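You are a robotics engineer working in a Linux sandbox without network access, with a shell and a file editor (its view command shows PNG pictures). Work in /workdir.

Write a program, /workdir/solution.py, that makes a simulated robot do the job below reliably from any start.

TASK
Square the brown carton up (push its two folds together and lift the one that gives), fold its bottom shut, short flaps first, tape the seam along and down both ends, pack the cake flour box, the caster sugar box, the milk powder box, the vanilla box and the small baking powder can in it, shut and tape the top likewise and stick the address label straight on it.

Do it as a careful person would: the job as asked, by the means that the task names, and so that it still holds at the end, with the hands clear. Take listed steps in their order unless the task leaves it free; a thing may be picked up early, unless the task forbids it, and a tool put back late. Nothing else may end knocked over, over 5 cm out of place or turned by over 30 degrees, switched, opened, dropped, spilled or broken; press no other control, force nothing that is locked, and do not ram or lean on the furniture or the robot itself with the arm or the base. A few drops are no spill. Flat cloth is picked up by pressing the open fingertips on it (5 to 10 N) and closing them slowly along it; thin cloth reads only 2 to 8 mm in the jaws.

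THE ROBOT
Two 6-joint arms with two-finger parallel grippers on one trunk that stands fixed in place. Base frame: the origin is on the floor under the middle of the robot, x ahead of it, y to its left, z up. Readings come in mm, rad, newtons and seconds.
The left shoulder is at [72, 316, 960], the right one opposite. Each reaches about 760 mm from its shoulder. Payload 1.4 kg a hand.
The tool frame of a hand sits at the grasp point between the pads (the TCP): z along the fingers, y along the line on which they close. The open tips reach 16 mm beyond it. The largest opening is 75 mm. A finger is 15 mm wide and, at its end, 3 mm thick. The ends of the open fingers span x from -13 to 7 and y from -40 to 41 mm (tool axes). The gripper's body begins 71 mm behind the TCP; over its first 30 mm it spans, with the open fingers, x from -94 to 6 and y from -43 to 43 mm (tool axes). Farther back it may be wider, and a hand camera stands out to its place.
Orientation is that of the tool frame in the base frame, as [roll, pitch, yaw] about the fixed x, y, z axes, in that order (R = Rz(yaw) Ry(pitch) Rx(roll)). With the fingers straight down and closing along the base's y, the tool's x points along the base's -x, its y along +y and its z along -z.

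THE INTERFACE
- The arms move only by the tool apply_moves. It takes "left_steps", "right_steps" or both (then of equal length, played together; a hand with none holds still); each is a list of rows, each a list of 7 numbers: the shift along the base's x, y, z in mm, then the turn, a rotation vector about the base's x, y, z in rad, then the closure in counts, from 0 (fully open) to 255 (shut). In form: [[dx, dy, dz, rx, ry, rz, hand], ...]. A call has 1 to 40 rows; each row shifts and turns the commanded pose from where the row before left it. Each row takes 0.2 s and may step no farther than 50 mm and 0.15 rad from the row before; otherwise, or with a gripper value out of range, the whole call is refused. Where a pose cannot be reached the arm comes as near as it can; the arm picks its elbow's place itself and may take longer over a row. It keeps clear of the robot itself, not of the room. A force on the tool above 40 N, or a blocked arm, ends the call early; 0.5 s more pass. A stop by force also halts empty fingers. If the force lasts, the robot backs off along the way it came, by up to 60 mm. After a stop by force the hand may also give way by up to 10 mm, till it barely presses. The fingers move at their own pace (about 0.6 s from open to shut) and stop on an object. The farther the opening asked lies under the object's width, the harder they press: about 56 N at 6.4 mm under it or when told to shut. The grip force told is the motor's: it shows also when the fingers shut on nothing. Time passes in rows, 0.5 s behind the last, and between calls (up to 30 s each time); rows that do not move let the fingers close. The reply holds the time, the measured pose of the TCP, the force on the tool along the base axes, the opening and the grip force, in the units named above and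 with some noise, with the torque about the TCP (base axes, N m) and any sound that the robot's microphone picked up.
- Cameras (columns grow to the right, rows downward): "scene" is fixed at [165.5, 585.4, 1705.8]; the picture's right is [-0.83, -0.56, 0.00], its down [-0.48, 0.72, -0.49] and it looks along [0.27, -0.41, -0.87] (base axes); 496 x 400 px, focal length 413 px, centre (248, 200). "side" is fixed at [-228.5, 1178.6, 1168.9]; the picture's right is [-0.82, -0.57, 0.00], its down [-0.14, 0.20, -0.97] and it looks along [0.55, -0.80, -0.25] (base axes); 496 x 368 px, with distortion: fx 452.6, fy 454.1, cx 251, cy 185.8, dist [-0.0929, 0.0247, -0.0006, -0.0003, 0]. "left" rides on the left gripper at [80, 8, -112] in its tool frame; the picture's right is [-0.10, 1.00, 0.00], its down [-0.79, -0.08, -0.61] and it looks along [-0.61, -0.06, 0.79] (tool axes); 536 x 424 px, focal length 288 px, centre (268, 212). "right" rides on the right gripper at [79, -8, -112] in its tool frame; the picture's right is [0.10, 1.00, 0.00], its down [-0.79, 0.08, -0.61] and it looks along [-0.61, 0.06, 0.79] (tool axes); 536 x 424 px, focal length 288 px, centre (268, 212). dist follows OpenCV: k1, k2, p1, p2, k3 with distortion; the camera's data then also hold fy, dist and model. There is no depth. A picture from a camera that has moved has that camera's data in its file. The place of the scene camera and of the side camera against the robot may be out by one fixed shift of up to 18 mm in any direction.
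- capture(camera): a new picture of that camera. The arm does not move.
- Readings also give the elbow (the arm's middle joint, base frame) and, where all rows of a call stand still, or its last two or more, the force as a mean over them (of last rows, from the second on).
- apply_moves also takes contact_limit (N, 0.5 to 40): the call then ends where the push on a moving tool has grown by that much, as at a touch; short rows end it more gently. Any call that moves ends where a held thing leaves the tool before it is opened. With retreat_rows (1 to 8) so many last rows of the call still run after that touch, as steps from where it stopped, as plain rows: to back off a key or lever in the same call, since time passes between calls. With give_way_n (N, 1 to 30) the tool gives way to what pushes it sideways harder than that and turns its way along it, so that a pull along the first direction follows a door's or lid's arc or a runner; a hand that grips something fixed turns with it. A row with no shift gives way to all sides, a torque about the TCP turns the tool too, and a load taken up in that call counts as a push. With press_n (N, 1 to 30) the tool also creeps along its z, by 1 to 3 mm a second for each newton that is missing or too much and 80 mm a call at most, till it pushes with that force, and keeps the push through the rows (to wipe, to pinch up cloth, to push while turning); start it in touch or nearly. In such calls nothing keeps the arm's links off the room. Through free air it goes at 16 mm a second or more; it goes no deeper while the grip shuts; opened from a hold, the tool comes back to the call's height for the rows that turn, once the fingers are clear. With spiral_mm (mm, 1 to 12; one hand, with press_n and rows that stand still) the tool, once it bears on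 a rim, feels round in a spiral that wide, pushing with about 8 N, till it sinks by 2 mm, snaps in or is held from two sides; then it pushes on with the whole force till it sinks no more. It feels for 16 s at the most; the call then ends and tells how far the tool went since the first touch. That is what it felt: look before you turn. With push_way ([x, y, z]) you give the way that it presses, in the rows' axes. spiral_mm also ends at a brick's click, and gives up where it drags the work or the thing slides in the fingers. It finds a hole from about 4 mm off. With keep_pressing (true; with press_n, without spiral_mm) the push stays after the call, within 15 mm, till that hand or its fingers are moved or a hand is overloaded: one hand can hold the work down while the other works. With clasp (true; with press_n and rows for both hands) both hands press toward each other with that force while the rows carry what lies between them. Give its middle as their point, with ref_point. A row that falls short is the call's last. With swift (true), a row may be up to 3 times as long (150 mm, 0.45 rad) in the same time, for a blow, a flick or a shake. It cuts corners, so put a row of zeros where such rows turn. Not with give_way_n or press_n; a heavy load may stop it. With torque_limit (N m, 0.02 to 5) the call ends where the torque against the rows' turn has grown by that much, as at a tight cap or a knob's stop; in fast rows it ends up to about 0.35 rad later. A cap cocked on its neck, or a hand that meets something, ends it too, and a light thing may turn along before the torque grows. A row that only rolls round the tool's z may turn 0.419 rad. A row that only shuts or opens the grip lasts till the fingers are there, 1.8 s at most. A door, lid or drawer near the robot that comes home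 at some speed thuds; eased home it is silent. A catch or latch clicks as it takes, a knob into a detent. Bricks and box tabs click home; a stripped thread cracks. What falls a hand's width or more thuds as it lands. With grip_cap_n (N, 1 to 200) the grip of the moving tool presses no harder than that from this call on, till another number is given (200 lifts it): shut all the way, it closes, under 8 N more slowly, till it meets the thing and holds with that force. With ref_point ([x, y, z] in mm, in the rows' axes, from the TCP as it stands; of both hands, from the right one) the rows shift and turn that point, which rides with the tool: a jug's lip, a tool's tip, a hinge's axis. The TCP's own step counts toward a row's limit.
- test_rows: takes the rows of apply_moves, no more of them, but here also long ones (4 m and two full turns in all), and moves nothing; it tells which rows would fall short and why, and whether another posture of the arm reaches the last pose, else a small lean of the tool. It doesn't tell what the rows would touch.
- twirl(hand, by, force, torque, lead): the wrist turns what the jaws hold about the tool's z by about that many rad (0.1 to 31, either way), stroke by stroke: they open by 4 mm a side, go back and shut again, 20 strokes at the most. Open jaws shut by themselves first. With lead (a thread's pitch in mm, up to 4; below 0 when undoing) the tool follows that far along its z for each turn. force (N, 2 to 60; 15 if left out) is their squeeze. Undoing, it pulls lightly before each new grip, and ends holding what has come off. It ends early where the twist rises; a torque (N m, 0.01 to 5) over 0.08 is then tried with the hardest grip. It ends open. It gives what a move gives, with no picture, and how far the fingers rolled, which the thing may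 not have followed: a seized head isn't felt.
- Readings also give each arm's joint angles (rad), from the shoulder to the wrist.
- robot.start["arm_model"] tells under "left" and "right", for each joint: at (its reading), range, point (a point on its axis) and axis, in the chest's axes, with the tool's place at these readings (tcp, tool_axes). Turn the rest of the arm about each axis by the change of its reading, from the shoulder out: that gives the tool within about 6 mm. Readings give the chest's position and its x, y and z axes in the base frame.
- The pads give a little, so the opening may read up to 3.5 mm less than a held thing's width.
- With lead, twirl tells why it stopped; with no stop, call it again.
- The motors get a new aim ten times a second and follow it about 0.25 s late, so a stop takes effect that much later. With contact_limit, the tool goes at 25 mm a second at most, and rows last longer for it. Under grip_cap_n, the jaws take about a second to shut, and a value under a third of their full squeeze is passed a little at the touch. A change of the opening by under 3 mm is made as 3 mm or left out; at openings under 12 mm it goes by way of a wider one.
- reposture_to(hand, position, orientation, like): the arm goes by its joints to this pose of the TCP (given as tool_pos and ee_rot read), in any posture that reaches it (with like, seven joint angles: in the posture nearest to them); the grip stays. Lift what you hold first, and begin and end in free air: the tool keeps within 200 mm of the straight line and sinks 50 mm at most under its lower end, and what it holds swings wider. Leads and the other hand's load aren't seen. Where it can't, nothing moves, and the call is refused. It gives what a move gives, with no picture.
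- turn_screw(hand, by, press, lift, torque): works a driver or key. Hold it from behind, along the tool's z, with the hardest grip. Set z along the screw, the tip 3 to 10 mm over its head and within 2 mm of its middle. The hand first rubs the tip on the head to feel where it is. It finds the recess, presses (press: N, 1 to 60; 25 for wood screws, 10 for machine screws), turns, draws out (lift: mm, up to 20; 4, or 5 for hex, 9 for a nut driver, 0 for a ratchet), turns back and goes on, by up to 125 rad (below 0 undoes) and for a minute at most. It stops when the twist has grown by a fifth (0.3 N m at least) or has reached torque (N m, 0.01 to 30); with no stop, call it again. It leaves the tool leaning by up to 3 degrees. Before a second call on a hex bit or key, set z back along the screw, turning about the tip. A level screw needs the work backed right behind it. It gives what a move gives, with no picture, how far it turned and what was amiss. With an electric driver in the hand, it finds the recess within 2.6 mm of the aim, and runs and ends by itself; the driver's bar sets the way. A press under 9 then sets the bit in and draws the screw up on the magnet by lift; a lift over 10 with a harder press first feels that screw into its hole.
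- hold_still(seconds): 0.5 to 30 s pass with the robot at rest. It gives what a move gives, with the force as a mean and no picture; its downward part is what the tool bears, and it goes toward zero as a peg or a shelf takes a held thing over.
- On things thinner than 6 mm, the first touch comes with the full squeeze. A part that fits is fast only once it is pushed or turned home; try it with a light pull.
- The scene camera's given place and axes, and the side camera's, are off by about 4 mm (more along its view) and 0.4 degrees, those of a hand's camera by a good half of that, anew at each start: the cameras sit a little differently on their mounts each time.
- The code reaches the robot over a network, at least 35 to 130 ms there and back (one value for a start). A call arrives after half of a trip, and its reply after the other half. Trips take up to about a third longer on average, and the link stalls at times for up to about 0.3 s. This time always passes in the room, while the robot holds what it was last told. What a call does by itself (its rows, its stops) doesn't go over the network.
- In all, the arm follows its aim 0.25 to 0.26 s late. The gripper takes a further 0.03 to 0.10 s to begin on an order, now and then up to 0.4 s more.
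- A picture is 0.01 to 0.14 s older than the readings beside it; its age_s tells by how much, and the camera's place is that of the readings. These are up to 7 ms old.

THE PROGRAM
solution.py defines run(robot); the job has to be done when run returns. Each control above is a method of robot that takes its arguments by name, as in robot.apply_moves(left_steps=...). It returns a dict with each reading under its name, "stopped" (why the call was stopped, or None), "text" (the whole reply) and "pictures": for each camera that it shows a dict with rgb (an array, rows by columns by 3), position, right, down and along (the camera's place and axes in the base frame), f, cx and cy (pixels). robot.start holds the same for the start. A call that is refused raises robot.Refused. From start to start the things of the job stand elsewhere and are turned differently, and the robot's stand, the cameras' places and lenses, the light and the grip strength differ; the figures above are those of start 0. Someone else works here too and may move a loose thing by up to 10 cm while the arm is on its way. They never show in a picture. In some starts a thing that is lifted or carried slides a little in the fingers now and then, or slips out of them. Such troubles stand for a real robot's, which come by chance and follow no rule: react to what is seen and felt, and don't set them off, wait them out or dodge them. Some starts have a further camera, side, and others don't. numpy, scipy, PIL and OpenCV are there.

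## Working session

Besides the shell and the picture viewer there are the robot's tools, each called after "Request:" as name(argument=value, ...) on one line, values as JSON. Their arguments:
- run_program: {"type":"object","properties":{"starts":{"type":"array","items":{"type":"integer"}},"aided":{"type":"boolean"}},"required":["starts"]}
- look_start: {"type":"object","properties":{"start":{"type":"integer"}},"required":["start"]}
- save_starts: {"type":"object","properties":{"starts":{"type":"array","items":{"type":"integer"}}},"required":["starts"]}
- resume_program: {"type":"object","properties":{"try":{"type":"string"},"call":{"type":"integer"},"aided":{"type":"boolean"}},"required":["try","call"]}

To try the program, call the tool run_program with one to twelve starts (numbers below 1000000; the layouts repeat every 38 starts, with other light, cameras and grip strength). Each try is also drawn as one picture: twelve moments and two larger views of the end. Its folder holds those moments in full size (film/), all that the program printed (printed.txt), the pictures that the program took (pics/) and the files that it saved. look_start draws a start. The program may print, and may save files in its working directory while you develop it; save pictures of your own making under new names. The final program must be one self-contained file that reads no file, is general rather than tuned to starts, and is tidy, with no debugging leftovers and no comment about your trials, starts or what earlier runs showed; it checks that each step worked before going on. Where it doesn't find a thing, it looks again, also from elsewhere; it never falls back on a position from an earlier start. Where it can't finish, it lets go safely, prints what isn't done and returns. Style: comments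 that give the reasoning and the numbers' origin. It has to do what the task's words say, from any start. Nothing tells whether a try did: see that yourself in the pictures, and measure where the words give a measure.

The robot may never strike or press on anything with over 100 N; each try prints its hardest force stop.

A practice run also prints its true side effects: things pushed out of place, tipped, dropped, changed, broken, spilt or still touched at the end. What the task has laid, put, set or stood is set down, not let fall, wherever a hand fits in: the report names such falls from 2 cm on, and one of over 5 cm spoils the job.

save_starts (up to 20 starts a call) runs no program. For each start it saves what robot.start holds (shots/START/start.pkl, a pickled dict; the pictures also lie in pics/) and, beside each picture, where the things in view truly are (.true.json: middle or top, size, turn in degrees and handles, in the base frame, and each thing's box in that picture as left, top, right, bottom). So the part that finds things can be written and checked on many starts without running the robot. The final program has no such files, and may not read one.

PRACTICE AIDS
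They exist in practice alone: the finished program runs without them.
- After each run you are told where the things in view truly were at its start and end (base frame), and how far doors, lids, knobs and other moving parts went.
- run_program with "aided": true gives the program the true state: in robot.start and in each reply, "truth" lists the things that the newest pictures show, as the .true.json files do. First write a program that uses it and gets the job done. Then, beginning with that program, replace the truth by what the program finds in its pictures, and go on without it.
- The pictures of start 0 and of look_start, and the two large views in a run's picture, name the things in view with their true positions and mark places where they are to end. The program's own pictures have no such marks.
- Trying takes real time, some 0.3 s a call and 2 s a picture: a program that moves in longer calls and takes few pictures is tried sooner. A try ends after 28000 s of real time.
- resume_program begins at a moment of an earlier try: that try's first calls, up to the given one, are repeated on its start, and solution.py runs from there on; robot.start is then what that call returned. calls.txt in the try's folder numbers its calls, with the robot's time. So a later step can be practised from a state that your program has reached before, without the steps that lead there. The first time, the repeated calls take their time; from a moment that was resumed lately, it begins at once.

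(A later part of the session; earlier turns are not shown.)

```bash
cd /workdir && cat src/j_tape.py
```

```text
# ----------------------------------------------------------------------------------------------
# Taping. The left hand holds the carton while the gun comes up the right end and along the seam.
# The left end is out of the gun's reach, so the carton is turned round for a second strip.
# ----------------------------------------------------------------------------------------------
GUN_WEIGHT = 4.3    # N, as the arm reads it; it acts 10 mm ahead of the gun's middle
GUN_BALLS = np.vstack([rod(HANDLE - 62 * X, HANDLE + 58 * X, 16, 6), rod(ROLL, ROLL, 60, 1), rod((100, -30, 0), (100, -30, 0), 32, 1),
                       rod(ROLLER - 16 * Z, ROLLER + 16 * Z, 14, 3)])
GUN_JAWS = 50


def grip_gun(job, grasp):
    arm = job.arm[RIGHT]
    arm.grip = jaws(GUN_JAWS)
    job.approach({RIGHT: shifted(grasp, 70 * Z)}, TAPE_GUN)
    job.lead(RIGHT, shifted(grasp, 30 * Z), wait=1)
    job.settle(RIGHT, tries=2)
    job.lead(RIGHT, grasp, speed=80, wait=1)
    job.grip({RIGHT: SHUT}, wait=5)
    require(18 < arm.width < 25, "the fingers missed the gun's handle")


def release_gun(job, gun):
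    job.grip({RIGHT: jaws(GUN_JAWS)}, wait=3)
    job.arm[RIGHT].held = None
    job.shift(RIGHT, 80 * Z)
    return job.locate(TAPE_GUN, gun, hands=[RIGHT])


def gun_slide(gun, goal):
    """The gun's places on its way to the goal, turning about the roll."""
    turn, start, end = azimuth(gun.R.T @ goal.R[:, 0]), gun.p + gun.R @ ROLL, goal.p + goal.R @ ROLL
    places = [(start + share * (end - start), rot(Z, share * turn) @ gun.R) for share in np.linspace(0, 1, 7)]
    return [gun.at(roll - R @ ROLL, R) for roll, R in places]


def gun_work(grasps, *choices, enough=EASY):
    """The hand at, and over, each of the poses that grasps(gun, *choice) gives."""
    return Work(lambda *choice: [{RIGHT: shifted(grasp, height * Z)} for grasp in grasps(*choice) for height in (0, 72)],
                *choices, touches=(TAPE_GUN, "board", "table"), width=GUN_JAWS, enough=enough)


TAKING_GUN = gun_work(lambda gun: [gun_grasp(gun)])


def slide_gun(job, goal):
    """A slanted hand tips the gun a little, so it is slanted only if it cannot reach it otherwise."""
    gun = job.things[TAPE_GUN]
    slant = job.choose(gun_work(lambda start, *slant: [gun_pivot_grasp(place, *slant) for place in (start, goal)],
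                                (0, 12, -12, 22), (10, 25), enough=0), gun)
    grip_gun(job, gun_pivot_grasp(gun, *slant))
    job.lead(RIGHT, *(gun_pivot_grasp(place, *slant) for place in gun_slide(gun, goal)[1:]), speed=80, wait=2)
    require(gun_lies_at(release_gun(job, goal), goal), "the gun did not come along")


def gun_lies_at(gun, goal):
    return np.linalg.norm((gun.p - goal.p)[:2]) < 18 and abs(azimuth(gun.R.T @ goal.R[:, 0])) < 8


def move_gun(job, why, goal):
    job.attempt(why, lambda: slide_gun(job, goal), lambda: job.locate(TAPE_GUN, hands=[RIGHT]), lambda: gun_lies_at(job.things[TAPE_GUN], goal))


def gun_resting_place(job):
    """As the gun lies, the wrist cannot take it the way round that taping needs: turn it, and well out of the carton's way."""
    gun, board, places = job.gun_home, job.things["board"], []
    for turn, ahead, right in product(range(-30, -76, -5), range(-30, 91, 15), range(0, 81, 10)):
        R = rot(Z, turn) @ gun.R
        goal = gun.at(gun.p + gun.R @ (ROLL + vec(ahead, -right, 0)) - R @ ROLL, R)
        way = np.vstack([carried(GUN_BALLS, *place.pose) for place in gun_slide(gun, goal)[2:]])
        on_board = np.abs((goal.p + R @ ROLLER - board.p) @ board.R)[:2] < (165, 135)
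        if on_board.all() and job.room.clearance(way, but=(TAPE_GUN, CARTON, "board", "table")) > 6:
            places.append((goal, (170 - ahead - right) / 400 - turn / 1000))
    place = job.best_place([TAKING_GUN, gun_work(lambda goal: [gun_pivot_grasp(goal)])], places)
    require(place, "there is no room to turn the tape gun")
    return place


def have_gun(job, hold):
    arm, job.hold = job.arm[RIGHT], hold
    arm.load, arm.touch, arm.held = (GUN_WEIGHT, hold[0] + hold[1] @ (10 * X)), hold[0] + hold[1] @ ROLLER, carried(GUN_BALLS, *hold)


def measure_hold(job):
    """The gun may slide or droop between the jaws. The hand's camera sees its roll, free of any error of the arm."""
    arm, (p, R) = job.arm[RIGHT], job.hold
    arm.held = None
    if not 18 < arm.width < 25:
        arm.load = 0.0, 0 * Z
        job.note(TAPE_GUN, job.gun_rest.at(vec(*arm.point(p)[:2], job.gun_rest.p[2]), job.gun_rest.R))
        raise Trouble("the gun slipped out of the fingers")
    view = job.look(RIGHT)
    (view.p, view.R), view.doubt = hold_of(view, arm.pose()), ON_HAND
    for slips in ([(0, 0)], product((0, 10, 20, -10), (0, 10, 20, -10))):
        guesses = [GUN.at(rot(Y, -droop) @ p + slide * X, rot(Y, -droop) @ R) for slide, droop in slips]
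        fits = [fitted(guess, (4, 1.5, 4, 1, 3, 0.3), [view], [], CLOSE_REACHES) for guess in guesses]
        gun, views = max(fits, key=lambda fit: merit(*fit, []))
        if merit(gun, views, []) > 0.33:
            return have_gun(job, gun.pose)
    have_gun(job, job.hold)


def take_gun(job):
    if not job.suits([TAKING_GUN], job.locate(TAPE_GUN, hands=[RIGHT])):
        slide_gun(job, job.gun_rest)
    gun = job.things[TAPE_GUN]
    grip_gun(job, gun_grasp(gun))
    have_gun(job, hold_of(job.forget(TAPE_GUN), gun_grasp(gun)))
    job.shift(RIGHT, 70 * Z, speed=60, wait=2)
    measure_hold(job)


def put_gun_down(job):
    job.travel({RIGHT: shifted(holding(job.gun_rest, job.hold), 70 * Z)}, wait=1)
    measure_hold(job)
    arm, pose = job.arm[RIGHT], holding(job.gun_rest, job.hold)
    job.lead(RIGHT, shifted(pose, 14 * Z), wait=1)
    job.settle(RIGHT, tries=2)
    job.lead(RIGHT, shifted(pose, -2 * Z), speed=40, wait=1)
    arm.load = 0.0, 0 * Z
    job.lead(RIGHT, pose, speed=40, wait=1)
    release_gun(job, job.gun_rest)


STRADDLE = Work(lambda carton, lean: [{LEFT: astride(carton, height, lean)} for height in (0, 70)], (35, 42))
# The roller's way, as (along the seam, over the top, rake): to the end wall, up it, and round the corner in
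# the air, since it would leap off the corner; then onto the top, along it, and up till the tape is cut.
TO_WALL, ON_WALL, UP_WALL = (-150, -52, -35), (-125, -52, -35), (-125, -27, -35)
ROUND_CORNER = (-127, -24, -35), (-138, -4, -30), (-132, 22, -15), (-100, 24, 5)
STRIP_END = 50
STRIP = Work(lambda carton: [{RIGHT: gun_grasp(gun_on(carton, *place))} for place in
                             (TO_WALL, UP_WALL, *ROUND_CORNER[2:], (STRIP_END, 10, 10), (STRIP_END - 12, 112, -20))], touches=(TAPE_GUN,))
TAPING = [STRADDLE, STRIP]


def hold_shut(job):
    """A fingertip on each long flap, 55 mm from its crease; the jaws close as the flaps go down."""
    carton, arm, (lean,) = job.carton, job.arm[LEFT], job.choose(STRADDLE)
    rest = min((carton.flaps[UP, NEAR] + carton.flaps[UP, FAR]) / 2, 80)

    def stage(angle, force, above=0.0):
        return (*astride(carton, 55 * cosd(angle) + CARD * (sind(angle) - 1) + above, lean), -force * Z,
                jaws(2 * (FLAP - 55 * sind(angle) + CARD * cosd(angle))))

    arm.grip, arm.touch = OPEN, TOE
    job.approach({LEFT: stage(rest, 0, 34)[:2], RIGHT: job.arm[RIGHT].aim}, still=(RIGHT,))
    job.lead(LEFT, stage(rest, 0), speed=60, wait=1)
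    job.lead(LEFT, *(stage(rest + share * (90 - rest), 14 * share * sind(rest + share * (90 - rest))) for share in np.linspace(0.2, 1, 5)),
             stage(90, 17), speed=30, wait=2)
    job.note(CARTON, carton.folded(near=90, far=90, left=90, right=90))
    require(arm.point(TOE)[2] < carton.top[2] + 7, "the long flaps did not go down")


def run_strip(job):
    carton, left, right = job.carton, job.arm[LEFT], job.arm[RIGHT]
    aside = 0.0

    def roller(place, inward=0.0, down=0.0):
        return *holding(gun_on(carton, *place, aside), job.hold), inward * carton.along - down * Z

    def braced(force):
        return *left.aim, -17 * Z - force * carton.along

    job.travel({RIGHT: roller(TO_WALL)[:2]}, wait=1)
    measure_hold(job)
    job.lead(RIGHT, roller(TO_WALL))
    job.settle(RIGHT, tries=2)
    # The tape takes on a wall from 4.5 N and on the top from 3 N; the joints' friction may swallow 3 N more.
    job.follow({RIGHT: [roller(ON_WALL), roller(ON_WALL, 7.5)], LEFT: [braced(0), braced(4)]}, speed=40, wait=2)
    job.lead(RIGHT, roller(UP_WALL, 7.5, -0.5), speed=40, wait=1)
    job.follow({RIGHT: [roller(place) for place in ROUND_CORNER], LEFT: [braced(0)] * 4}, speed=60, wait=1)
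    job.lead(RIGHT, roller((-100, 6, 5)), speed=40, wait=1)
    down = 8.0
    job.lead(RIGHT, roller((-100, 10, 5), 0, down), speed=40, wait=2)
    for along in (-60, -15, STRIP_END):
        if along == STRIP_END:
            # By now the tape holds the flaps, and the left hand is in the gun's way.
            job.lead(LEFT, (*left.aim, 0 * Z), shifted(left.aim, 40 * (Z + carton.along)), speed=100)
            job.travel({LEFT: PARKED[LEFT]})
        aside -= 0.7 * (right.point(right.touch) - carton.top) @ carton.away
        down = np.clip(down + 0.7 * (7 - GUN_WEIGHT - right.force[2]), 6, 13)
        job.lead(RIGHT, roller((along, 10, 10), 1, down), speed=60, wait=2)
    job.lead(RIGHT, *(roller(place) for place in ((STRIP_END, 12, 10), (STRIP_END, 46, 0), (STRIP_END - 12, 112, -20))), speed=100, wait=1)


def tape_on(views, points, across, normal):
    """For each point of a line on the card, whether there is tape: it is far less blue than the card 44 mm to either side."""
    shown = np.zeros(len(points), bool)
    for view in views:
        pixels = view.project(points[:, None] + np.outer((-14, -8, 8, 14, -48, -40, 40, 48), across))
        red, _, blue = np.moveaxis(cv2.remap(cv2.blur(view.rgb, (3, 3)), np.float32(pixels), None, cv2.INTER_LINEAR) + 10.0, -1, 0)
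        blueness = np.log(blue / red)
        facing = unit(view.p - points[0]) @ normal > 0.2
        shown |= facing & view.shows(pixels).all(1) & (np.median(blueness[:, 4:], 1) - np.median(blueness[:, :4], 1) > 0.15)
    return shown


def check_strip(job):
    """The strip is to run from 40 mm down the right end to beyond the middle of the top."""
    carton, views = job.carton, []
    corner = carton.top - (LONG / 2 + CARD) * carton.along
    for swing in (45, 10):
        views += job.pictures(corner + 100 * carton.along, [RIGHT], swing, 390)
        on_top = tape_on(views, corner + np.outer(range(10, 131, 10), carton.along), carton.away, Z)
        on_wall = tape_on(views, corner - np.outer(range(12, 41, 7), Z), carton.away, -carton.along)
        if on_top.all() and on_wall.all():
            break
    if on_top.mean() > 0.5:
        job.note(CARTON, carton.but(taped=(*carton.taped, UP)))
    require(on_top.all() and on_wall.all(), "the tape has not taken everywhere")


def tape_right_half(job, later):
    arrange(job, TAPING, later)
    job.attempt("take the tape gun", lambda: take_gun(job), lambda: job.locate(TAPE_GUN, hands=[RIGHT]))
    try:
        hold_shut(job)
        run_strip(job)
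    except Trouble:
        job.withdraw()
        raise
    finally:
        if job.arm[RIGHT].held is not None:
            put_gun_down(job)
    check_strip(job)
    job.locate(CARTON)


def tape_seam(job, later):
    job.attempt("tape the seam", lambda: tape_right_half(job, []))
    turn_round(job, job.standing_place(TAPING, later, job.carton))
    job.attempt("tape the seam's other half", lambda: tape_right_half(job, later))
```

```bash
cd /workdir && cat src/k_move.py src/l_pack.py
```

```text
# ----------------------------------------------------------------------------------------------
# Moving the erect carton with two fingertips: sliding it, turning it round, and turning it over.
# ----------------------------------------------------------------------------------------------
POKE_TURNS = [pointing(tilt, toward, roll) for tilt in range(0, 61, 15) for toward in range(0, 360 if tilt else 1, 30) for roll in range(0, 360, 30)]


def pokes(job, hand, spots):
    """The smoothest run of poses that keeps a fingertip on the spots (point, normal, carton), for as many as can be reached."""
    fixed, layers, total, last = job.room.boxes(but=(CARTON,)), [], None, None
    for p, normal, carton in spots:
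        options, boxes = [], fixed + carton.boxes()
        for pose in (touching(p, normal, R) for R in POKE_TURNS if R[:, 2] @ normal < 0.1):
            q, room = joints_for(hand, *pose, job.arm[hand].offset)
            if room > 0.1 and (last is None or np.linalg.norm(last - q * JOINT_LEVER, axis=1).min() < 260):
                # The farther from the touch, the more room is asked for.
                balls = arm_balls(hand, q, 0)
                far = np.linalg.norm(balls[:, :3] - p, axis=1)
                gap = gaps((balls + np.outer(np.minimum(0.12 * far, 16), (0, 0, 0, 1)))[far > 26], boxes).min()
                if gap > 0:
                    options.append((pose, q * JOINT_LEVER, 60 * max(0, 0.4 - room) + 6 * max(0, 4 - gap)))
        if not options:
            break
        poses, postures, costs = zip(*options)
        sums = np.zeros((len(poses), 1)) if last is None else total + (cdist(postures, last) / 20) ** 2
        total, last = sums.min(1) + costs, np.array(postures)
        layers.append((poses, sums.argmin(1)))
    way, k = [], layers and total.argmin()
    for poses, before in reversed(layers):
        way.insert(0, poses[k])
        k = before[k]
    return way


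def push_along(job, states, spot, force, slack):
    """Take the carton through these states by two opposite fingertips; spot(carton) is the right one's (point, normal).

    Returns the plan, cut short where an arm's reach ends, as (states, stage(k, gap, force)).
    """
    spots = {RIGHT: [(*spot(state), state) for state in states]}
    spots[LEFT] = [(state.p + (p - state.p) * [-1, -1, 1], -normal, state) for p, normal, state in spots[RIGHT]]
    ways = {hand: pokes(job, hand, spots[hand]) for hand in SIDE}
    count = min(map(len, ways.values()))

    def stage(k, gap, push=0.0):
        return {hand: (*shifted(ways[hand][k], gap * spots[hand][k][1]), -push * spots[hand][k][1]) for hand in SIDE}

    def act():
        for arm in job.arm.values():
            arm.grip, arm.touch = SHUT, TIP
        job.approach({hand: pose[:2] for hand, pose in stage(0, 20).items()})
        job.lead_both(stage(0, -slack), speed=40, wait=1)
        job.lead_both(*(stage(k, -slack, force) for k in range(count)), speed=60, wait=2)
        job.lead_both(stage(count - 1, 0), stage(count - 1, 22), speed=50)
        job.locate(CARTON, states[count - 1])

    return count, act


def on_the_way(carton, goal, turn, count):
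    return [carton.put(*(carton.p + share * (goal.p - carton.p))[:2], azimuth(carton.along) + share * turn) for share in np.linspace(0, 1, count)]


def slide_carton(job, goal):
    """Clasp it by the middles of its end walls, and drag it."""
    states = on_the_way(job.carton, goal, azimuth(goal.along) - azimuth(job.carton.along), 4)
    count, act = push_along(job, states, lambda state: (state.p - (LONG / 2 + CARD) * state.along + 5 * Z, -state.along), 7, 4)
    require(count > 1, "the fingers cannot get at the carton's ends")
    act()


def turning_stroke(job, goal, most):
    """Push two opposite walls near their ends: that turns the carton anticlockwise about its middle."""
    carton, plans = job.carton, []
    for wall in WALLS:
        def spot(state, wall=wall):
            middle, normal, _, width = state.wall(wall)
            return middle + CARD * normal + (width / 2 - 22) * cross(Z, normal) + 22 * Z, normal

        # The right fingertip can follow its spot from the side near the robot round to the far side.
        start = azimuth(spot(carton)[0] - carton.p)
        turn = min(most, (-28 if wall in SIDE else -2) - start)
        if start > -135 and turn > 5:
            states = on_the_way(carton, goal, turn, int(turn / 14) + 2)
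            count, act = push_along(job, states, spot, 0, 0)
            plans.append((turn * (count - 1) / (len(states) - 1), act))
    turn, act = max(plans, key=lambda plan: plan[0], default=(0, None))
    require(turn > 5, "the fingers cannot get at the carton's corners")
    act()


def turn_round(job, goal):
    """Turn the carton anticlockwise till it stands as the goal does, with its ends swapped."""
    def missing():
        return (azimuth(goal.along) + 180 - azimuth(job.carton.along) + 45) % 360 - 45

    for _ in range(6):
        if missing() < 9:
            return job.note(CARTON, job.carton.ends_swapped())
        job.attempt("turn the carton round", lambda: turning_stroke(job, goal, missing()), done=lambda: missing() < 9)
    raise Trouble("could not turn the carton round")


def arrange(job, works, later=()):
    """See to it that the carton stands square, where these works can be done, and if it can be the later ones too."""
    for _ in range(2):
        carton = job.carton
        if not job.suits(works, carton):
            goal = job.standing_place(works, later, carton)
            if distance(goal.pose, carton.pose) > 10:
                slide_carton(job, goal) if carton.firm else carry(job, works, later)
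        # Pushed at its ends, a carton that is more than 7 degrees out of square folds up.
        if not job.carton.firm and abs(job.carton.skew - 90) > 5:
            handle(job, SHEAR, job.carton)


def clasp_stages(carton, tilts, heights, gap):
    """Both fingertips 42 mm under the carton's middle, and lifted by so much."""
    return [{hand: end_clasp(hand, carton.p + (height - 42) * Z, carton.along, gap, tilt) for hand, tilt in zip(SIDE, tilts)} for height in heights]


CLASP_TILTS = ((20, 34), (20, 45), (34, 34), (10, 45))
CLASP = Work(lambda carton, tilts: clasp_stages(carton, tilts, (0,), 24) + clasp_stages(carton, tilts, (87,), 0), CLASP_TILTS)
UNCLASP = Work(lambda carton, tilts: clasp_stages(carton, tilts, (89,), 24) + clasp_stages(carton, tilts, (158,), 0), CLASP_TILTS)


def overturned(carton):
    return carton.at(carton.p, rot(carton.along, 180) @ carton.R).faces_swapped().resting()


def find_either_way_up(job):
    return job.locate(CARTON, job.carton, overturned(job.carton))


def turn_over(job):
    """Lifted by two fingertips under its centre of gravity, the carton swings over between them by itself."""
    arrange(job, [CLASP])
    carton = job.carton
    goal = job.standing_place([UNCLASP], [*OPENING, *PACKING], overturned(carton), range(100, 131, 5))
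    (tilts,) = job.choose(Work(lambda state, tilts: CLASP.stages(state, tilts) + UNCLASP.stages(goal, tilts), CLASP_TILTS))
    # 4 mm off the middle toward the robot, so that it tips away from the robot.
    start, end = carton.p - 4 * carton.away, goal.p + 12 * goal.away

    def stage(share, away, height, gap=-3.0, force=5.0):
        along = rot(Z, min(share / 0.6, 1) * (azimuth(goal.along) - azimuth(carton.along))) @ carton.along
        p = vec(*(start + share * (end - start))[:2], TABLE + height) + away * cross(along, Z)
        return {hand: (*end_clasp(hand, p, along, gap, tilt), force * (0.12 * Z - SIDE[hand] * along)) for hand, tilt in zip(SIDE, tilts)}

    low = carton.p[2] - 42 - TABLE
    for arm in job.arm.values():
        arm.grip, arm.touch = SHUT, TIP
    job.approach({hand: pose[:2] for hand, pose in stage(0, 0, low, 24).items()})
    job.lead_both(stage(0, 0, low, -5, 0), speed=40, wait=1)
    job.lead_both(stage(0, 0, low), speed=40, wait=2)
    job.lead_both(stage(0, 8, 112), speed=40)
    # Slowly, for nothing damps the swing. Its corners clear the table when the fingertips are 170 mm up.
    job.lead_both(stage(0.3, 0, 140), stage(0.6, -15, 170), speed=14, wait=8)
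    job.note(CARTON, goal)
    for away, height in ((-22, 140), (-10, 118), (0, 99)):
        job.lead_both(stage(1, away, height), speed=25, wait=2)
    job.lead_both(stage(1, 0, 101, 0, 0), stage(1, 0, 101, 25, 0), speed=50)
    require(UP not in find_either_way_up(job).taped, "the carton did not swing over")
# ----------------------------------------------------------------------------------------------
# Packing. The hand is 200 mm long with its camera, so the flaps are first bent out of its way.
# ----------------------------------------------------------------------------------------------
def spreading(carton, hand, tilt, angle, gap=0.0, height=0.0, force=0.0):
    """The left fingertip inside the far flap, the right one inside the near flap."""
    wall = FAR if hand == LEFT else NEAR
    (crease, way, _), inward = carton.flap(wall, angle), -carton.wall(wall)[1]
    R = rot(cross(Z, inward), -10) @ from_the_end(hand, carton.along, tilt)
    return *touching(crease + 52 * way + gap * inward + height * Z, inward, R), -force * inward


SPREAD = {hand: Work(lambda carton, tilt, hand=hand: [{hand: spreading(carton, hand, tilt, 0, 15, 45)}, {hand: spreading(carton, hand, tilt, -22)}],
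                     (33, 40)) for hand in SIDE}
SPLAY = Work(lambda carton, *tilts: [{hand: shifted(short_flap_splay(carton, hand, angle, tilt, gap), height * Z) for hand, tilt in zip(SIDE, tilts)}
                                     for angle, gap, height in ((0, 20, 45), (-52, 0, 0))], (12, 24), (26, 38, 14))
OPENING = [*SPREAD.values(), SPLAY]


def spread_long_flaps(job):
    """Leaning in ever so little, they would jam the short flaps."""
    arrange(job, SPREAD.values(), [SPLAY, *PACKING])
    carton, tilts = job.carton, {hand: job.choose(SPREAD[hand])[0] for hand in SIDE}

    def stage(angle, *more):
        return {hand: spreading(carton, hand, tilts[hand], angle, *more) for hand in SIDE}

    for arm in job.arm.values():
        arm.grip, arm.touch = SHUT, TIP
    job.approach({hand: pose[:2] for hand, pose in stage(None, 15, 45).items()})
    job.lead_both(stage(None, 15), stage(None, 6), stage(-22, 0, 0, 6), speed=60, wait=2)
    job.pause(CREEP / 2)
    job.lead_both(stage(None, 4), stage(None, 8, 45), speed=70)
    job.locate(CARTON, carton.folded(near=-8, far=-8))
    require(max(job.carton.flaps[UP, NEAR], job.carton.flaps[UP, FAR]) < 1, "a long flap still leans in")


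def splay_short_flaps(job):
    """To their stop at 45 degrees, from where they come back to 25. That takes some 6 N."""
    arrange(job, [SPLAY], PACKING)
    carton, tilts = job.carton, dict(zip(SIDE, job.choose(SPLAY)))

    def stage(angle, gap=0.0, height=0.0, force=0.0):
        return {hand: (*shifted(short_flap_splay(carton, hand, angle, tilts[hand], gap), height * Z), force * carton.flap(hand, angle)[2])
                for hand in SIDE}

    job.approach({hand: pose[:2] for hand, pose in stage(None, 20, 45).items()})
    first = min(carton.flaps[UP, hand] for hand in SIDE)
    job.lead_both(stage(None, 16), stage(None), *(stage(first + share * (-52 - first), force=7 * share) for share in np.linspace(0.2, 1, 5)),
                  speed=70, wait=2)
    job.pause(CREEP / 2)
    job.lead_both(stage(-40, force=2), stage(-25), stage(-25, 25, 30), speed=90)
    job.locate(CARTON, carton.folded(left=-24, right=-24))
    require(max(job.carton.flaps[UP, hand] for hand in SIDE) < -14, "a short flap is still in the way")


# Where the goods go, in this order: along the seam, away from the robot, and over the carton's floor.
# The boxes lie lengthwise in two rows with room for a finger between them; the can stands on the flour.
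SLOTS = {FLOUR: (-45, 36, 0), SUGAR: (-35, -37, 0), MILK: (59, -40, 0), VANILLA: (60, 40, 0), CAN: (-8, 38, 40)}
GOODS_GRIP = 16     # N: twenty times the heaviest box's weight, and gentle on card


def size_of(name):
    return GOODS[name].bulk[0].size


def slot(carton, name, lean=0.0):
    """A good in its place; leant, its top tips toward the carton's middle and it stands on its inner edge."""
    (along, away, height), size = SLOTS[name], size_of(name)
    middle = carton.p + along * carton.along + away * carton.away + (height + size[2] / 2 + CARD - HIGH / 2) * Z
    edge, tip = np.sign(away) * size[1] / 2 * carton.away + size[2] / 2 * Z, rot(carton.along, -np.sign(away) * lean)
    return GOODS[name].at(middle - edge + tip @ edge, tip @ np.column_stack([carton.along, -carton.away, Z]))


def goods_grasp(good, pitch, offset, depth=17.0):
    """Across the good's width, the tips so deep; pitched, so that the hand's body rises clear of the right flap."""
    return good.p + good.R @ vec(offset, 0, good.bulk[0].size[2] / 2 + 16 - depth), good.R @ rot(Y, pitch) @ frame(-Z, x=X)


def lowering(carton, name, lean, grasp, heights):
    good = slot(carton, name, lean)
    return [shifted(goods_grasp(good, *grasp), min(height, 185 - SLOTS[name][2]) * good.R[:, 2]) for height in heights]


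PACKING = [Work(lambda carton, name=name: [{LEFT: pose} for pose in lowering(carton, name, 12, (25, 0), (0, 185))]) for name in SLOTS]


def way_in(job, name):
    """The lean, and the grasp's pitch and offset, that keep the hand farthest from the carton and what is in it."""
    boxes = job.carton.boxes() + [box for packed in job.packed for box in slot(job.carton, packed).boxes()]

    def score(choice):
        poses = lowering(job.carton, name, choice[0], choice[1:], (0, 25, 50, 80, 110, 185))
        gap = min(gaps(arm_balls(LEFT, joints_for(LEFT, *pose)[0], size_of(name)[1] + 6), boxes).min() for pose in poses[:-1])
        return min(gap, 8) - 0.05 * choice[0] - 0.1 * choice[2] + 300 * min(0, *(job.arm[LEFT].room(pose) - 0.05 for pose in poses))

    return max(product((10, 14, 18), range(30, 4, -5), (0,) if name == CAN else (0, 12, 22)), key=score)


def picking(good, pitch, offset, turn, cant):
    """Poses at a good, and before and over it. A hand that is canted sideways reaches farther; the good then tips into line."""
    good = good.changed(vec(0, 0, 0, 0, 0, turn))
    pose, tip = goods_grasp(good, pitch, offset), rot(good.R[:, 0], cant)
    grasp = with_point(pose[0] + pose[1] @ TIP, tip @ pose[1])
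    return grasp, shifted(grasp, 32 * tip[:, 2]), shifted(grasp, 42 * tip[:, 2] + 15 * Z)


def best_picking(job, name, pitch, offset):
    """The turn of the hand, its cant, and the spare opening of the jaws that leave the most room."""
    def score(choice):
        turn, cant, spare = choice
        stages = [{LEFT: pose} for pose in picking(job.things[name], pitch, offset, turn, cant)]
        return min(EASY, job.ease(stages, (name, "tray", "table"), size_of(name)[1] + spare)) + spare / 4 - abs(cant) / 4

    return max(product(range(0, 360, 20 if name == CAN else 180), (0, -7, 7, -14, 14, -20, 20), (22, 14)), key=score)


def has_good(job, name):
    return abs(job.arm[LEFT].width + 1 - size_of(name)[1]) < 4


def let_go_of(job, name):
    arm, wider = job.arm[LEFT], jaws(max(size_of(name)[1] + 9, job.arm[LEFT].width + 6))
    arm.held, arm.load = None, (0.0, 0 * Z)
    job.grip({LEFT: wider}, wait=3)
    job.grip({LEFT: wider}, wait=1, grip_cap_n=200)


def pack(job, name):
    waiting = [work for other, work in zip(SLOTS, PACKING) if other not in job.packed]
    arrange(job, waiting[:1], waiting)
    arm, size, good = job.arm[LEFT], size_of(name), job.things[name]
    lean, pitch, offset = way_in(job, name)
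    turn, cant, spare = best_picking(job, name, pitch, offset)
    grasp, before, over = picking(good, pitch, offset, turn, cant)
    depth = 17 + size[1] / 2 * sind(abs(cant))
    high, low, down, clear = lowering(job.carton, name, lean, (pitch, offset, depth), (185, 25, -1, 175))
    arm.grip, arm.touch = jaws(size[1] + spare), 0 * Z
    job.approach({LEFT: over}, name)
    job.lead(LEFT, before, wait=1)
    job.settle(LEFT, tries=2)
    job.lead(LEFT, grasp, speed=60, wait=1)
    try:
        job.grip({LEFT: SHUT}, wait=6, grip_cap_n=GOODS_GRIP)
        require(has_good(job, name), "the fingers missed it")
        held = Box(*hold_of(good, goods_grasp(good, pitch, offset, depth)), size)
        # The goods weigh about as much as water does, less two fifths.
        arm.held, arm.load = np.column_stack([held.corners(), np.full(8, 4)]), (size.prod() / 170000, held.p)
        del job.room.things[name]
        job.lead(LEFT, before, over, speed=100)
        job.approach({LEFT: high})
        require(has_good(job, name), "it slipped out of the fingers")
        job.lead(LEFT, low, speed=90, wait=1)
        job.settle(LEFT, tries=1)
        job.lead(LEFT, down, speed=40, wait=1)
    except Trouble:
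        if has_good(job, name):
            job.withdraw()
            job.travel({LEFT: over})
            job.lead(LEFT, before, grasp, speed=60, wait=2)
        let_go_of(job, name)
        job.note(name, good)
        raise
    let_go_of(job, name)
    job.packed.append(name)
    del job.things[name]
    job.lead(LEFT, clear, speed=100)
    job.look(LEFT)
    job.locate(CARTON)


def pack_goods(job):
    def look_for(name):
        job.locate(CARTON)
        if name not in job.packed:
            job.locate(name, hands=[LEFT])

    job.attempt("spread the long flaps", lambda: spread_long_flaps(job))
    job.attempt("splay the short flaps", lambda: splay_short_flaps(job))
    for name in SLOTS:
        job.attempt(f"pack the {name}", lambda: pack(job, name), lambda: look_for(name), lambda: name in job.packed)
```

```bash
cd /workdir && cat mock.py mall.sh dev.py stub.sh ck.py; cat lg.sh
```

```text
# dry run on a layout: the arms go exactly where they are aimed and things are where they are expected
import sys,time,traceback,pickle
from lay import *
import sol
class Link:
    def __init__(s,n): s.start=pickle.load(open(f'/workdir/shots/{n}/start.pkl','rb')); s.t=0; s.n=0
    def hold_still(s,seconds): s.t+=seconds
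VERB=len(sys.argv)>2 and sys.argv[2]=='v'
class Mock(Job):
    def send(s,rows,**k):
        for h in rows:
            a=s.arm[h]; a.grip=rows[h][-1][2]; a.command=rows[h][-1][:2]; a.q=a.reading_for(a.aim); a.read_pose=pose_at(h,a.q); a.width=75*(1-a.grip/255)
            if a.held is not None and h==LEFT: a.width=s.w
        s.link.t+=.2*len(rows[h])+.6; s.link.n+=1
    def settle(s,*a,**k): pass
    def look(s,h): s.pics+=1
    def confirm(s,n,*h): s.pics+=len(h)
    def locate(s,name,*g,hands=SIDE):
        g=g[0] if g else s.things[name]; s.note(name,g); s.pictures(g.p+20*Z,[h for h in hands if s.arm[h].held is None]); return g
    def best_place(s,*a):
        s.np=getattr(s,'np',0)+1; return Job.best_place(s,*a)
    def choose(s,work,thing=None):
        e,c=s.best_choice(work,thing or s.carton); s.eases.append((round(e),sys._getframe(1).f_code.co_name.replace('<dictcomp>',sys._getframe(2).f_code.co_name),c)); return c
    def follow(s,paths,*a,**k):
        for i in range(len(next(iter(paths.values())))):
            B={h:(arm.balls(joints_for(h,*paths[h][i][:2])[0]) if h in paths else arm.balls()) for h,arm in s.arm.items()}
            f=sys._getframe(1)
            while f.f_code.co_name in('lead','lead_both','shift','travel','approach','pictures','locate'): f=f.f_back
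            w={'l|r':apartness(B[LEFT],B[RIGHT])-20}
            for h in paths:
                for n,b in s.room.things.items():
                    if n not in(CARTON,'table') and n not in GOODS and not(n in(TAPE_GUN,'board') and 'gun' in f.f_code.co_name) and not(n in(ADDRESS,LABEL_FEEDER) and 'label' in f.f_code.co_name) and not(n=='tray' and f.f_code.co_name=='pack'): w[h[0]+'|'+n]=gaps(B[h],b).min()
            for n,v in w.items():
                if v<2: key=f.f_code.co_name+':'+n; s.near[key]=min(s.near.get(key,9),round(v))
        return Job.follow(s,paths,*a,**k)
    def attempt(s,what,step,*a,**k): step()
sol.require=lambda g,t:None if g or not any(w in str(t) for w in('cannot get','no place','no room')) else (_ for _ in ()).throw(Trouble(t))
sol.measure_hold=lambda job:None
sol.tape_on=lambda v,p,*a:np.ones(len(p),bool)
def dry(n,upto=99):
    j=Mock(Link(n)); j.pics=0; j.w=40; j.eases=[]; j.near={}; th=layout(n); j.table_edge=th.pop('edge').p[0]; t0=time.time()
    for k,t in th.items(): j.note({'gun':TAPE_GUN,'label':ADDRESS,'feeder':LABEL_FEEDER}.get(k,k),t)
    j.gun_home=j.things[TAPE_GUN]
    for h in SIDE: j.arm[h].aim=survey_pose(h,*SURVEY[-1])
    out=['from %.0f,%.0f,%.0f'%(*j.carton.p[:2],azimuth(j.carton.along))]
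    for name,step in STEPS[1:upto]:
        t=time.time()
        try: step(j)
        except Trouble as e: out.append('FAIL %s: %s @%s'%(step.__name__,e,[f.name for f in traceback.extract_tb(sys.exc_info()[2]) if f.name not in('<lambda>','attempt','dry')][1:])); break
        c=j.carton; s='%.0f,%.0f,%.0f'%(*c.p[:2],azimuth(c.along))
        if VERB: print(step.__name__,s,'%.0fs'%(time.time()-t),j.link.n,j.link.t)
        if step.__name__ in('erect_carton','stand_carton','set_upright','shut_top','stick_label'): out.append(s)
    print(n,'e%.0f'%j.table_edge,*out,'| low',*['%s%s=%d'%(f,'' if not VERB else c,e) for e,f,c in j.eases if e<6 or VERB],'| near',*['%s=%d'%k for k in j.near.items()],'| %.0fs'%(time.time()-t0),*([j.link.n,j.link.t,j.pics] if VERB else []),flush=True)
    return j
if __name__=='__main__':
    for n in eval(sys.argv[1]): dry(n,int(os.environ.get('UPTO',99)))
cd /workdir; export OPENBLAS_NUM_THREADS=1; python3 build.py; rm -f v/m0.txt v/m1.txt
python3 mock.py "list(${1:-range(38)})[::2]" > v/m0.txt 2>&1 &
python3 mock.py "list(${1:-range(38)})[1::2]" > v/m1.txt 2>&1; wait; cat v/m0.txt v/m1.txt | sort -n
# development harness: runs sol.STEPS with logging against the truth, checkpoints, saved views
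import sys,pickle,os,glob,time,traceback
import numpy as np
np.set_printoptions(precision=1,suppress=True,linewidth=170)
import sol
from scipy.optimize import least_squares
cv2=sol.cv2; cv2.setNumThreads(1)
from sol import *
KNOWN=('clock','left_','right_','chest','left joints allow','right joints allow','stops so far')
OPT=dict(override=False,verbose=False,scene=False)
class Link:
    def __init__(s,robot,n=0): s.r=robot; s.start=robot.start; s.Refused=robot.Refused; s.n=n; s.truth={}; s.last={}; s.clock=robot.start.get('clock',0)
    def __getattr__(s,name):
        f=getattr(s.r,name)
        def call(**kw):
            try: r=f(**kw)
            except Exception as e: print('   ! refused',s.n,where(),str(e)[:200]); raise
            s.n+=1; s.clock=r.get('clock',s.clock)
            if name=='capture': s.last={t['name']:t for t in r.get('truth') or []}; s.truth.update(s.last)
            else:
                s.truth={}
                x=[l for l in r['text'].split('\n') if not l.startswith(KNOWN)]
                if x: print('   !',s.n,where(),' | '.join(x)[:200],file=MOVES if all(l.startswith('heard: rip') or l=='heard: snap' for l in x) else sys.stdout)
            return r
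        return call
SKIP={'call','send','play','follow','lead','lead_both','shift','grip','travel','settle','pictures','locate','approach','look','confirm','where','_follow','_locate','_look','_confirm','<lambda>','<listcomp>','<dictcomp>','_require','require','_choose','choose','go','_send'}
def where():
    f=sys._getframe(1)
    while f.f_back and f.f_code.co_name in SKIP: f=f.f_back
    return '%s:%d'%(f.f_code.co_name,f.f_lineno-f.f_code.co_firstlineno)
FR=[np.zeros(3),np.eye(3)]
def to_arm(p): return FR[1]@vec(*p)+FR[0]
TNAME={CAN:'small baking powder can',TAPE_GUN:'red tape gun',**{n:n for n in (FLOUR,SUGAR,MILK,VANILLA,ADDRESS)}}
def fit_frame(job,T):
    P=[(vec(*T[t]['centre']),job.things[n].p,n) for n,t in TNAME.items() if t in T and n in job.things]
    if 'brown carton' in T: w=job.carton.wall(NEAR); P.append((vec(*T['brown carton']['centre']),w[0]+1.75*w[1],CARTON))
    r=lambda x:np.ravel([(rot(Z,x[2]+1e-9)@a-b)[:2]+x[:2] for a,b,_ in P])
    x=least_squares(r,np.zeros(3),loss='soft_l1').x; FR[:]=vec(*x[:2],0),rot(Z,x[2]+1e-9)
    print('frame',x,' '.join('%s(%.0f,%.0f)'%(p[2].split()[-2 if 'box' in p[2] else -1],*e) for p,e in zip(P,r(x).reshape(-1,2))))
def variants(c): return [c,c.ends_swapped(),c.faces_swapped(),c.faces_swapped().ends_swapped()]
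WN={'front':NEAR,'back':FAR,'left':LEFT,'right':RIGHT}
def true_carton(T,guess):
    obs=[((UP if n.split()[3]=='bottom' else DOWN,WN[n.split()[2]]),to_arm(t['pivot']),FR[1]@vec(*t['axis']),t['now']) for n,t in T.items() if n.endswith('flap')]
    if len(obs)<2: return None
    w=[T['brown carton '+n]['now'] if n!='back wall' else 180-T['brown carton '+n]['now'] for n in ('left wall','right wall','back wall') if 'brown carton '+n in T]
    best=None
    for k,g in enumerate(variants(guess)):
        c=g.but(skew=w[0] if w else g.skew,flaps={**g.flaps,**{o[0]:o[3] for o in obs}})
        def res(x):
            d=c.changed(x); o=[]
            for (e,wl),p,a,_ in obs:
                cr,way,n=d.flap(wl,0,e); o+=[cr+1.75*n-p,60*(cross(n,way)-a)]
            return np.r_[np.ravel(o),x[3:]*.005]
        s=least_squares(res,np.zeros(6)); cost=np.linalg.norm(s.x[3:])/57+np.abs(s.fun).max()/20
        if best is None or cost<best[0]:
            t=variants(c.changed(s.x))[k]; mark=variants(g.but(flaps={**dict.fromkeys(FLAPS,0),**{o[0]:1 for o in obs}}))[k]
            t.seen=[key for key in FLAPS if mark.flaps[key]]; t.has_skew=bool(w); t.res=np.abs(s.fun).max(); best=cost,t
    return best[1]
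def true_thing(name,T,guess):
    if name==CARTON: return true_carton(T,guess)
    t=T.get(TNAME.get(name))
    if t:
        per=90 if name in(TAPE_GUN,ADDRESS) else 180; d=(t['yaw']+azimuth(FR[1][:,0])-azimuth(guess.R[:,0])+per/2)%per-per/2
        o=guess.at(to_arm(t['centre']),rot(Z,d+1e-9)@guess.R); o.tilt=t.get('tilt'); return o
def brief(c):
    if not isinstance(c,Carton): return '(%.0f,%.0f,%.0f) az%.0f'%(*c.p,azimuth(c.R[:,0]))
    return '(%.0f,%.0f,%.0f) az%.0f sk%.0f '%(*c.p,azimuth(c.along),c.skew)+','.join('%.0f'%c.flaps[UP,w] for w in WALLS)
def differ(c,t):
    e=(c.p-t.p); r=np.degrees(rotvec(c.R@t.R.T))
    if not isinstance(c,Carton): return 'd(%.0f,%.0f,%.0f) yaw%.1f tilt%s'%(*e,r[2],t.tilt),np.abs(e[:2]).max()>9 or abs(r[2])>6
    f=[c.flaps[UP,w]-t.flaps[UP,w] if (UP,w) in t.seen else None for w in WALLS]
    low=[t.flaps[k] for k in t.seen if k[0]==DOWN and abs(t.flaps[k]-c.flaps[k])>5]
    return ('d(%.0f,%.0f,%.0f) r(%.0f,%.0f,%.1f) '%(*e,*r)+('sk%.0f '%(c.skew-t.skew) if t.has_skew else '')+','.join('?' if v is None else '%.0f'%v for v in f)+(' low%s'%low if low else ''),
            np.abs(e).max()>9 or abs(r[2])>4 or abs(c.skew-t.skew)>6 or max(abs(v or 0) for v in f)>9)
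def bare(v):
    v=copy(v); v.__dict__={k:x for k,x in v.__dict__.items() if k not in('gradients','edge_maps')}; v.colour_maps={}; return v
VIEWS=[]
look0=Robot.look
def _look(s,hand):
    v=look0(s,hand); v.truth=s.link.last; v.n=s.link.n; v.tool=s.arm[hand].pose(); v.width=s.arm[hand].width; v.hold=s.hold; VIEWS.append(v)
    if sys._getframe(1).f_code.co_name in('measure_hold','pack','lay_label','take_label','test'): pickle.dump(dict(views=[bare(v)],things=dict(s.things),frame=list(FR),where=where(),packed=list(s.packed)),open('shot_%04d.pkl'%s.link.n,'wb'))
    return v
Robot.look=_look
def record(kind,job,**k):
    things={n:t for n,t in job.things.items()}
    pickle.dump(dict(views=[bare(v) for v in VIEWS],things=things,frame=list(FR),where=where(),**k),open('%s_%04d.pkl'%(kind,job.link.n),'wb'))
merit0=sol.merit; MER=[]
def _merit(*a): m=merit0(*a); MER.append(m); return m
sol.merit=_merit
locate0=Job.locate
def _locate(s,name,*g,**k):
    VIEWS.clear(); MER.clear(); guess=g[0] if g else s.things[name]; t0=time.process_time()
    try: c=locate0(s,name,*g,**k); err=None
    except Trouble as e: c,err=guess,e
    t1=time.process_time()-t0
    if OPT['scene']: s.link.capture(camera='scene')
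    t=true_thing(name,s.link.truth,c); d,bad=differ(c,t) if t else ('',False)
    print('#%d %s %s %s m%.2f/%dv %.0fs %s%s'%(s.link.n,where(),name.split()[-2 if 'box' in name else -1],brief(c),max(MER or [0]),len(VIEWS),t1,d,' BAD' if bad or err else ''))
    record('loc',s,name=name,guesses=g or (guess,),result=c,true=t)
    if OPT['override'] and t and (bad or err):
        s.note(name,t); return t
    if err: raise err
    return c
Job.locate=_locate
confirm0=Job.confirm
def _confirm(s,name,*hands):
    VIEWS.clear(); MER.clear(); c=s.things[name]; err=None
    try: confirm0(s,name,*hands)
    except Trouble as e: err=e
    t=true_thing(name,s.link.truth,c); d,bad=differ(c,t) if t else ('',False)
    if err or bad or OPT['verbose']: print('   c',s.link.n,where(),np.round(np.array(MER)*100),d,err or '')
    record('con',s,name=name,true=t,merit=list(MER))
    if err and not(OPT['override'] and not bad): raise err
Job.confirm=_confirm
follow0=Robot.follow
def _follow(s,paths,*a,**k):
    try: follow0(s,paths,*a,**k)
    finally:
        o=''
        for h in paths:
            m=s.arm[h]; p,R=m.pose(); o+=' %s%s e%s r%s F%s w%.1f'%(h[0],np.int32(np.round(m.point(m.touch))),np.int32(np.round(m.point(m.touch)-m.aim[0]-m.aim[1]@m.touch)),np.int32(np.round(np.degrees(rotvec(R@m.aim[1].T)))),np.int32(np.round(m.force)),m.width)
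        print(s.link.n,where(),o,file=MOVES)
Robot.follow=_follow
send0=Robot.send; LAG=[]
def _send(s,commands,**k):
    try: send0(s,commands,**k)
    finally:
        for h in commands:
            a=s.arm[h]; LAG.append(dict(n=s.link.n,where=where(),hand=h,rows=np.float32([joints_for(h,*c[:2])[0] for c in commands[h]]),q=a.q,way=a.way.copy(),bias=a.bias.copy(),load=a.load,push=a.push,touch=a.touch,force=a.force,twist=a.twist,aim=a.reading_for(a.aim),stopped=s.reading.get('stopped')))
Robot.send=_send
tape0=sol.tape_on
def _tape(views,points,across,normal):
    r=tape0(views,points,across,normal); print('   tape',''.join('#' if x else '.' for x in r),end='\n' if normal[2]<.5 else '')
    pickle.dump(dict(views=[bare(v) for v in views],args=(points,across,normal)),open('tape_%04d_%d.pkl'%(views[-1].n,normal[2]>.5),'wb')); return r
sol.tape_on=_tape
hold0=sol.measure_hold
def _hold(job):
    MER.clear(); hold0(job); p,R=job.hold; g=hold_of(GUN,gun_grasp(GUN)); d=p+R@ROLLER-g[0]-g[1]@ROLLER
    print('   hold',job.link.n,'m%.2f'%max(MER),d,file=MOVES if np.abs(d).max()<8 and max(MER)>.3 else sys.stdout)
sol.measure_hold=_hold
choose0=Job.choose
def _choose(s,work,thing=None):
    e,c=s.best_choice(work,thing or s.carton)
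    if e<3: print('   low',where(),c,round(e))
    return choose0(s,work,thing)
Job.choose=_choose
def save_ck(job,k):
    job.grip({h:a.grip for h,a in job.arm.items()},wait=1)
    d={a:b for a,b in job.__dict__.items() if a not in('link','reading')}
    pickle.dump((job.link.n,d,list(FR)),open('ck_%d.pkl'%k,'wb')); print('== ck%d call %d t%.0f'%(k,job.link.n,job.link.clock))
def begin(robot,frm=None,**opt):
    global MOVES
    OPT.update(opt); sys.stdout=open('log.txt','w',buffering=1); MOVES=open('moves.txt','w',buffering=1)
    if frm is None: return Job(Link(robot)),0
    run_,k=frm; n,d,fr=pickle.load(open(glob.glob(f'/workdir/runs/{run_}*')[0]+f'/ck_{k}.pkl','rb')); FR[:]=fr
    L=Link(robot,n); L.start=pickle.load(open('/workdir/shots/0/start.pkl','rb')); job=Job(L); job.__dict__.update(d); job.reading=robot.start
    for h,a in job.arm.items():
        old=a.read_pose[0]; a.read(robot.start); assert np.linalg.norm(old-a.read_pose[0])<8,'RESUME MISMATCH'
    return job,k
def main(robot,frm=None,upto=99,steps=None,**opt):
    job,k0=begin(robot,frm,**opt)
    for k,(name,step) in enumerate(STEPS):
        if k<k0 or k>=upto or (steps and k not in steps): continue
        t=time.process_time(); VIEWS.clear(); MER.clear()
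        try: step(job)
        except Exception as e:
            print('FAILED',name,repr(e),[f'{f.name}:{f.lineno}' for f in traceback.extract_tb(sys.exc_info()[2])][1:]); job.link.capture(camera='scene'); break
        finally:
            pickle.dump(LAG,open('lag.pkl','wb'))
            if k==0:
                T={t['name']:t for t in robot.start.get('truth',[])}
                for v in VIEWS: T.update(v.truth)
                if T and CARTON in job.things: fit_frame(job,T)
                record('survey',job); print('edge',job.table_edge,'views',len(VIEWS),'carton',CARTON in job.things and brief(job.carton))
        print('-- %s cpu %.0fs'%(name,time.process_time()-t),end=' '); save_ck(job,k+1)
    return job
cd /workdir; python3 build.py
cat > solution.py <<E
import sys; sys.path.insert(0,'/workdir')
from dev import *
def run(robot): main(robot,$1)
E
python3 -c "import solution" && echo ok
# load a run's checkpoint (or a locate record) into the offline mock
import sys; sys.argv=sys.argv[:1]
from mock import *
import glob
def ck(run,s,k,loc=None):
    n,d,fr=pickle.load(open(f'/workdir/runs/{run}_start{s}/ck_{k}.pkl','rb'))
    j=Mock(Link(0)); j.pics=0; j.w=40; j.eases=[]; j.near={}; j.__dict__.update(d)
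    if loc:
        r=pickle.load(open(f'/workdir/runs/{run}_start{s}/loc_{loc:04d}.pkl','rb'))
        for nm,t in r['things'].items(): j.note(nm,t)
        j.note(r['name'],r['result'])
    return j
def why(j,stages,touches=(),width=8.):
    for k,st in enumerate(stages):
        o={}; B={}
        for h in SIDE:
            if h in st:
                q,room=joints_for(h,*st[h][:2],j.arm[h].offset); o[h[0]+' room']=100*room; B[h]=arm_balls(h,q,width)
                if room<.1: o[h[0]+' q'+str(np.round(q,2))]=-99
                for n,b in j.room.things.items():
                    if n not in (CARTON,*touches): o[h[0]+'|'+n]=gaps(B[h],b).min()
                if CARTON in st: o[h[0]+'|c']=gaps(B[h][B[h][:,3]>0],st[CARTON].boxes()).min()+8
        if len(B)==2: o['l|r']=apartness(B[LEFT],B[RIGHT])-20
        print(' ',k,*['%s=%.0f'%x for x in o.items() if x[1]<14])
def whyw(j,w,c):
    e,ch=j.best_choice(w,c); print(round(e),ch); why(j,w.stages(c,*ch),w.touches,w.width)
def mk(n):
    j=Mock(Link(n)); j.pics=0; j.w=40; j.eases=[]; j.near={}; th=layout(n); j.table_edge=th.pop('edge').p[0]
    for k,t in th.items(): j.note({'gun':TAPE_GUN,'label':ADDRESS,'feeder':LABEL_FEEDER}.get(k,k),t)
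    j.gun_home=j.things[TAPE_GUN]
    for h in SIDE: j.arm[h].aim=survey_pose(h,*SURVEY[-1])
    return j
for d in /workdir/runs/$1_start${2:-*}; do echo "=== $(basename $d)"; cat $d/log.txt | cut -c1-${W:-230}; done
```

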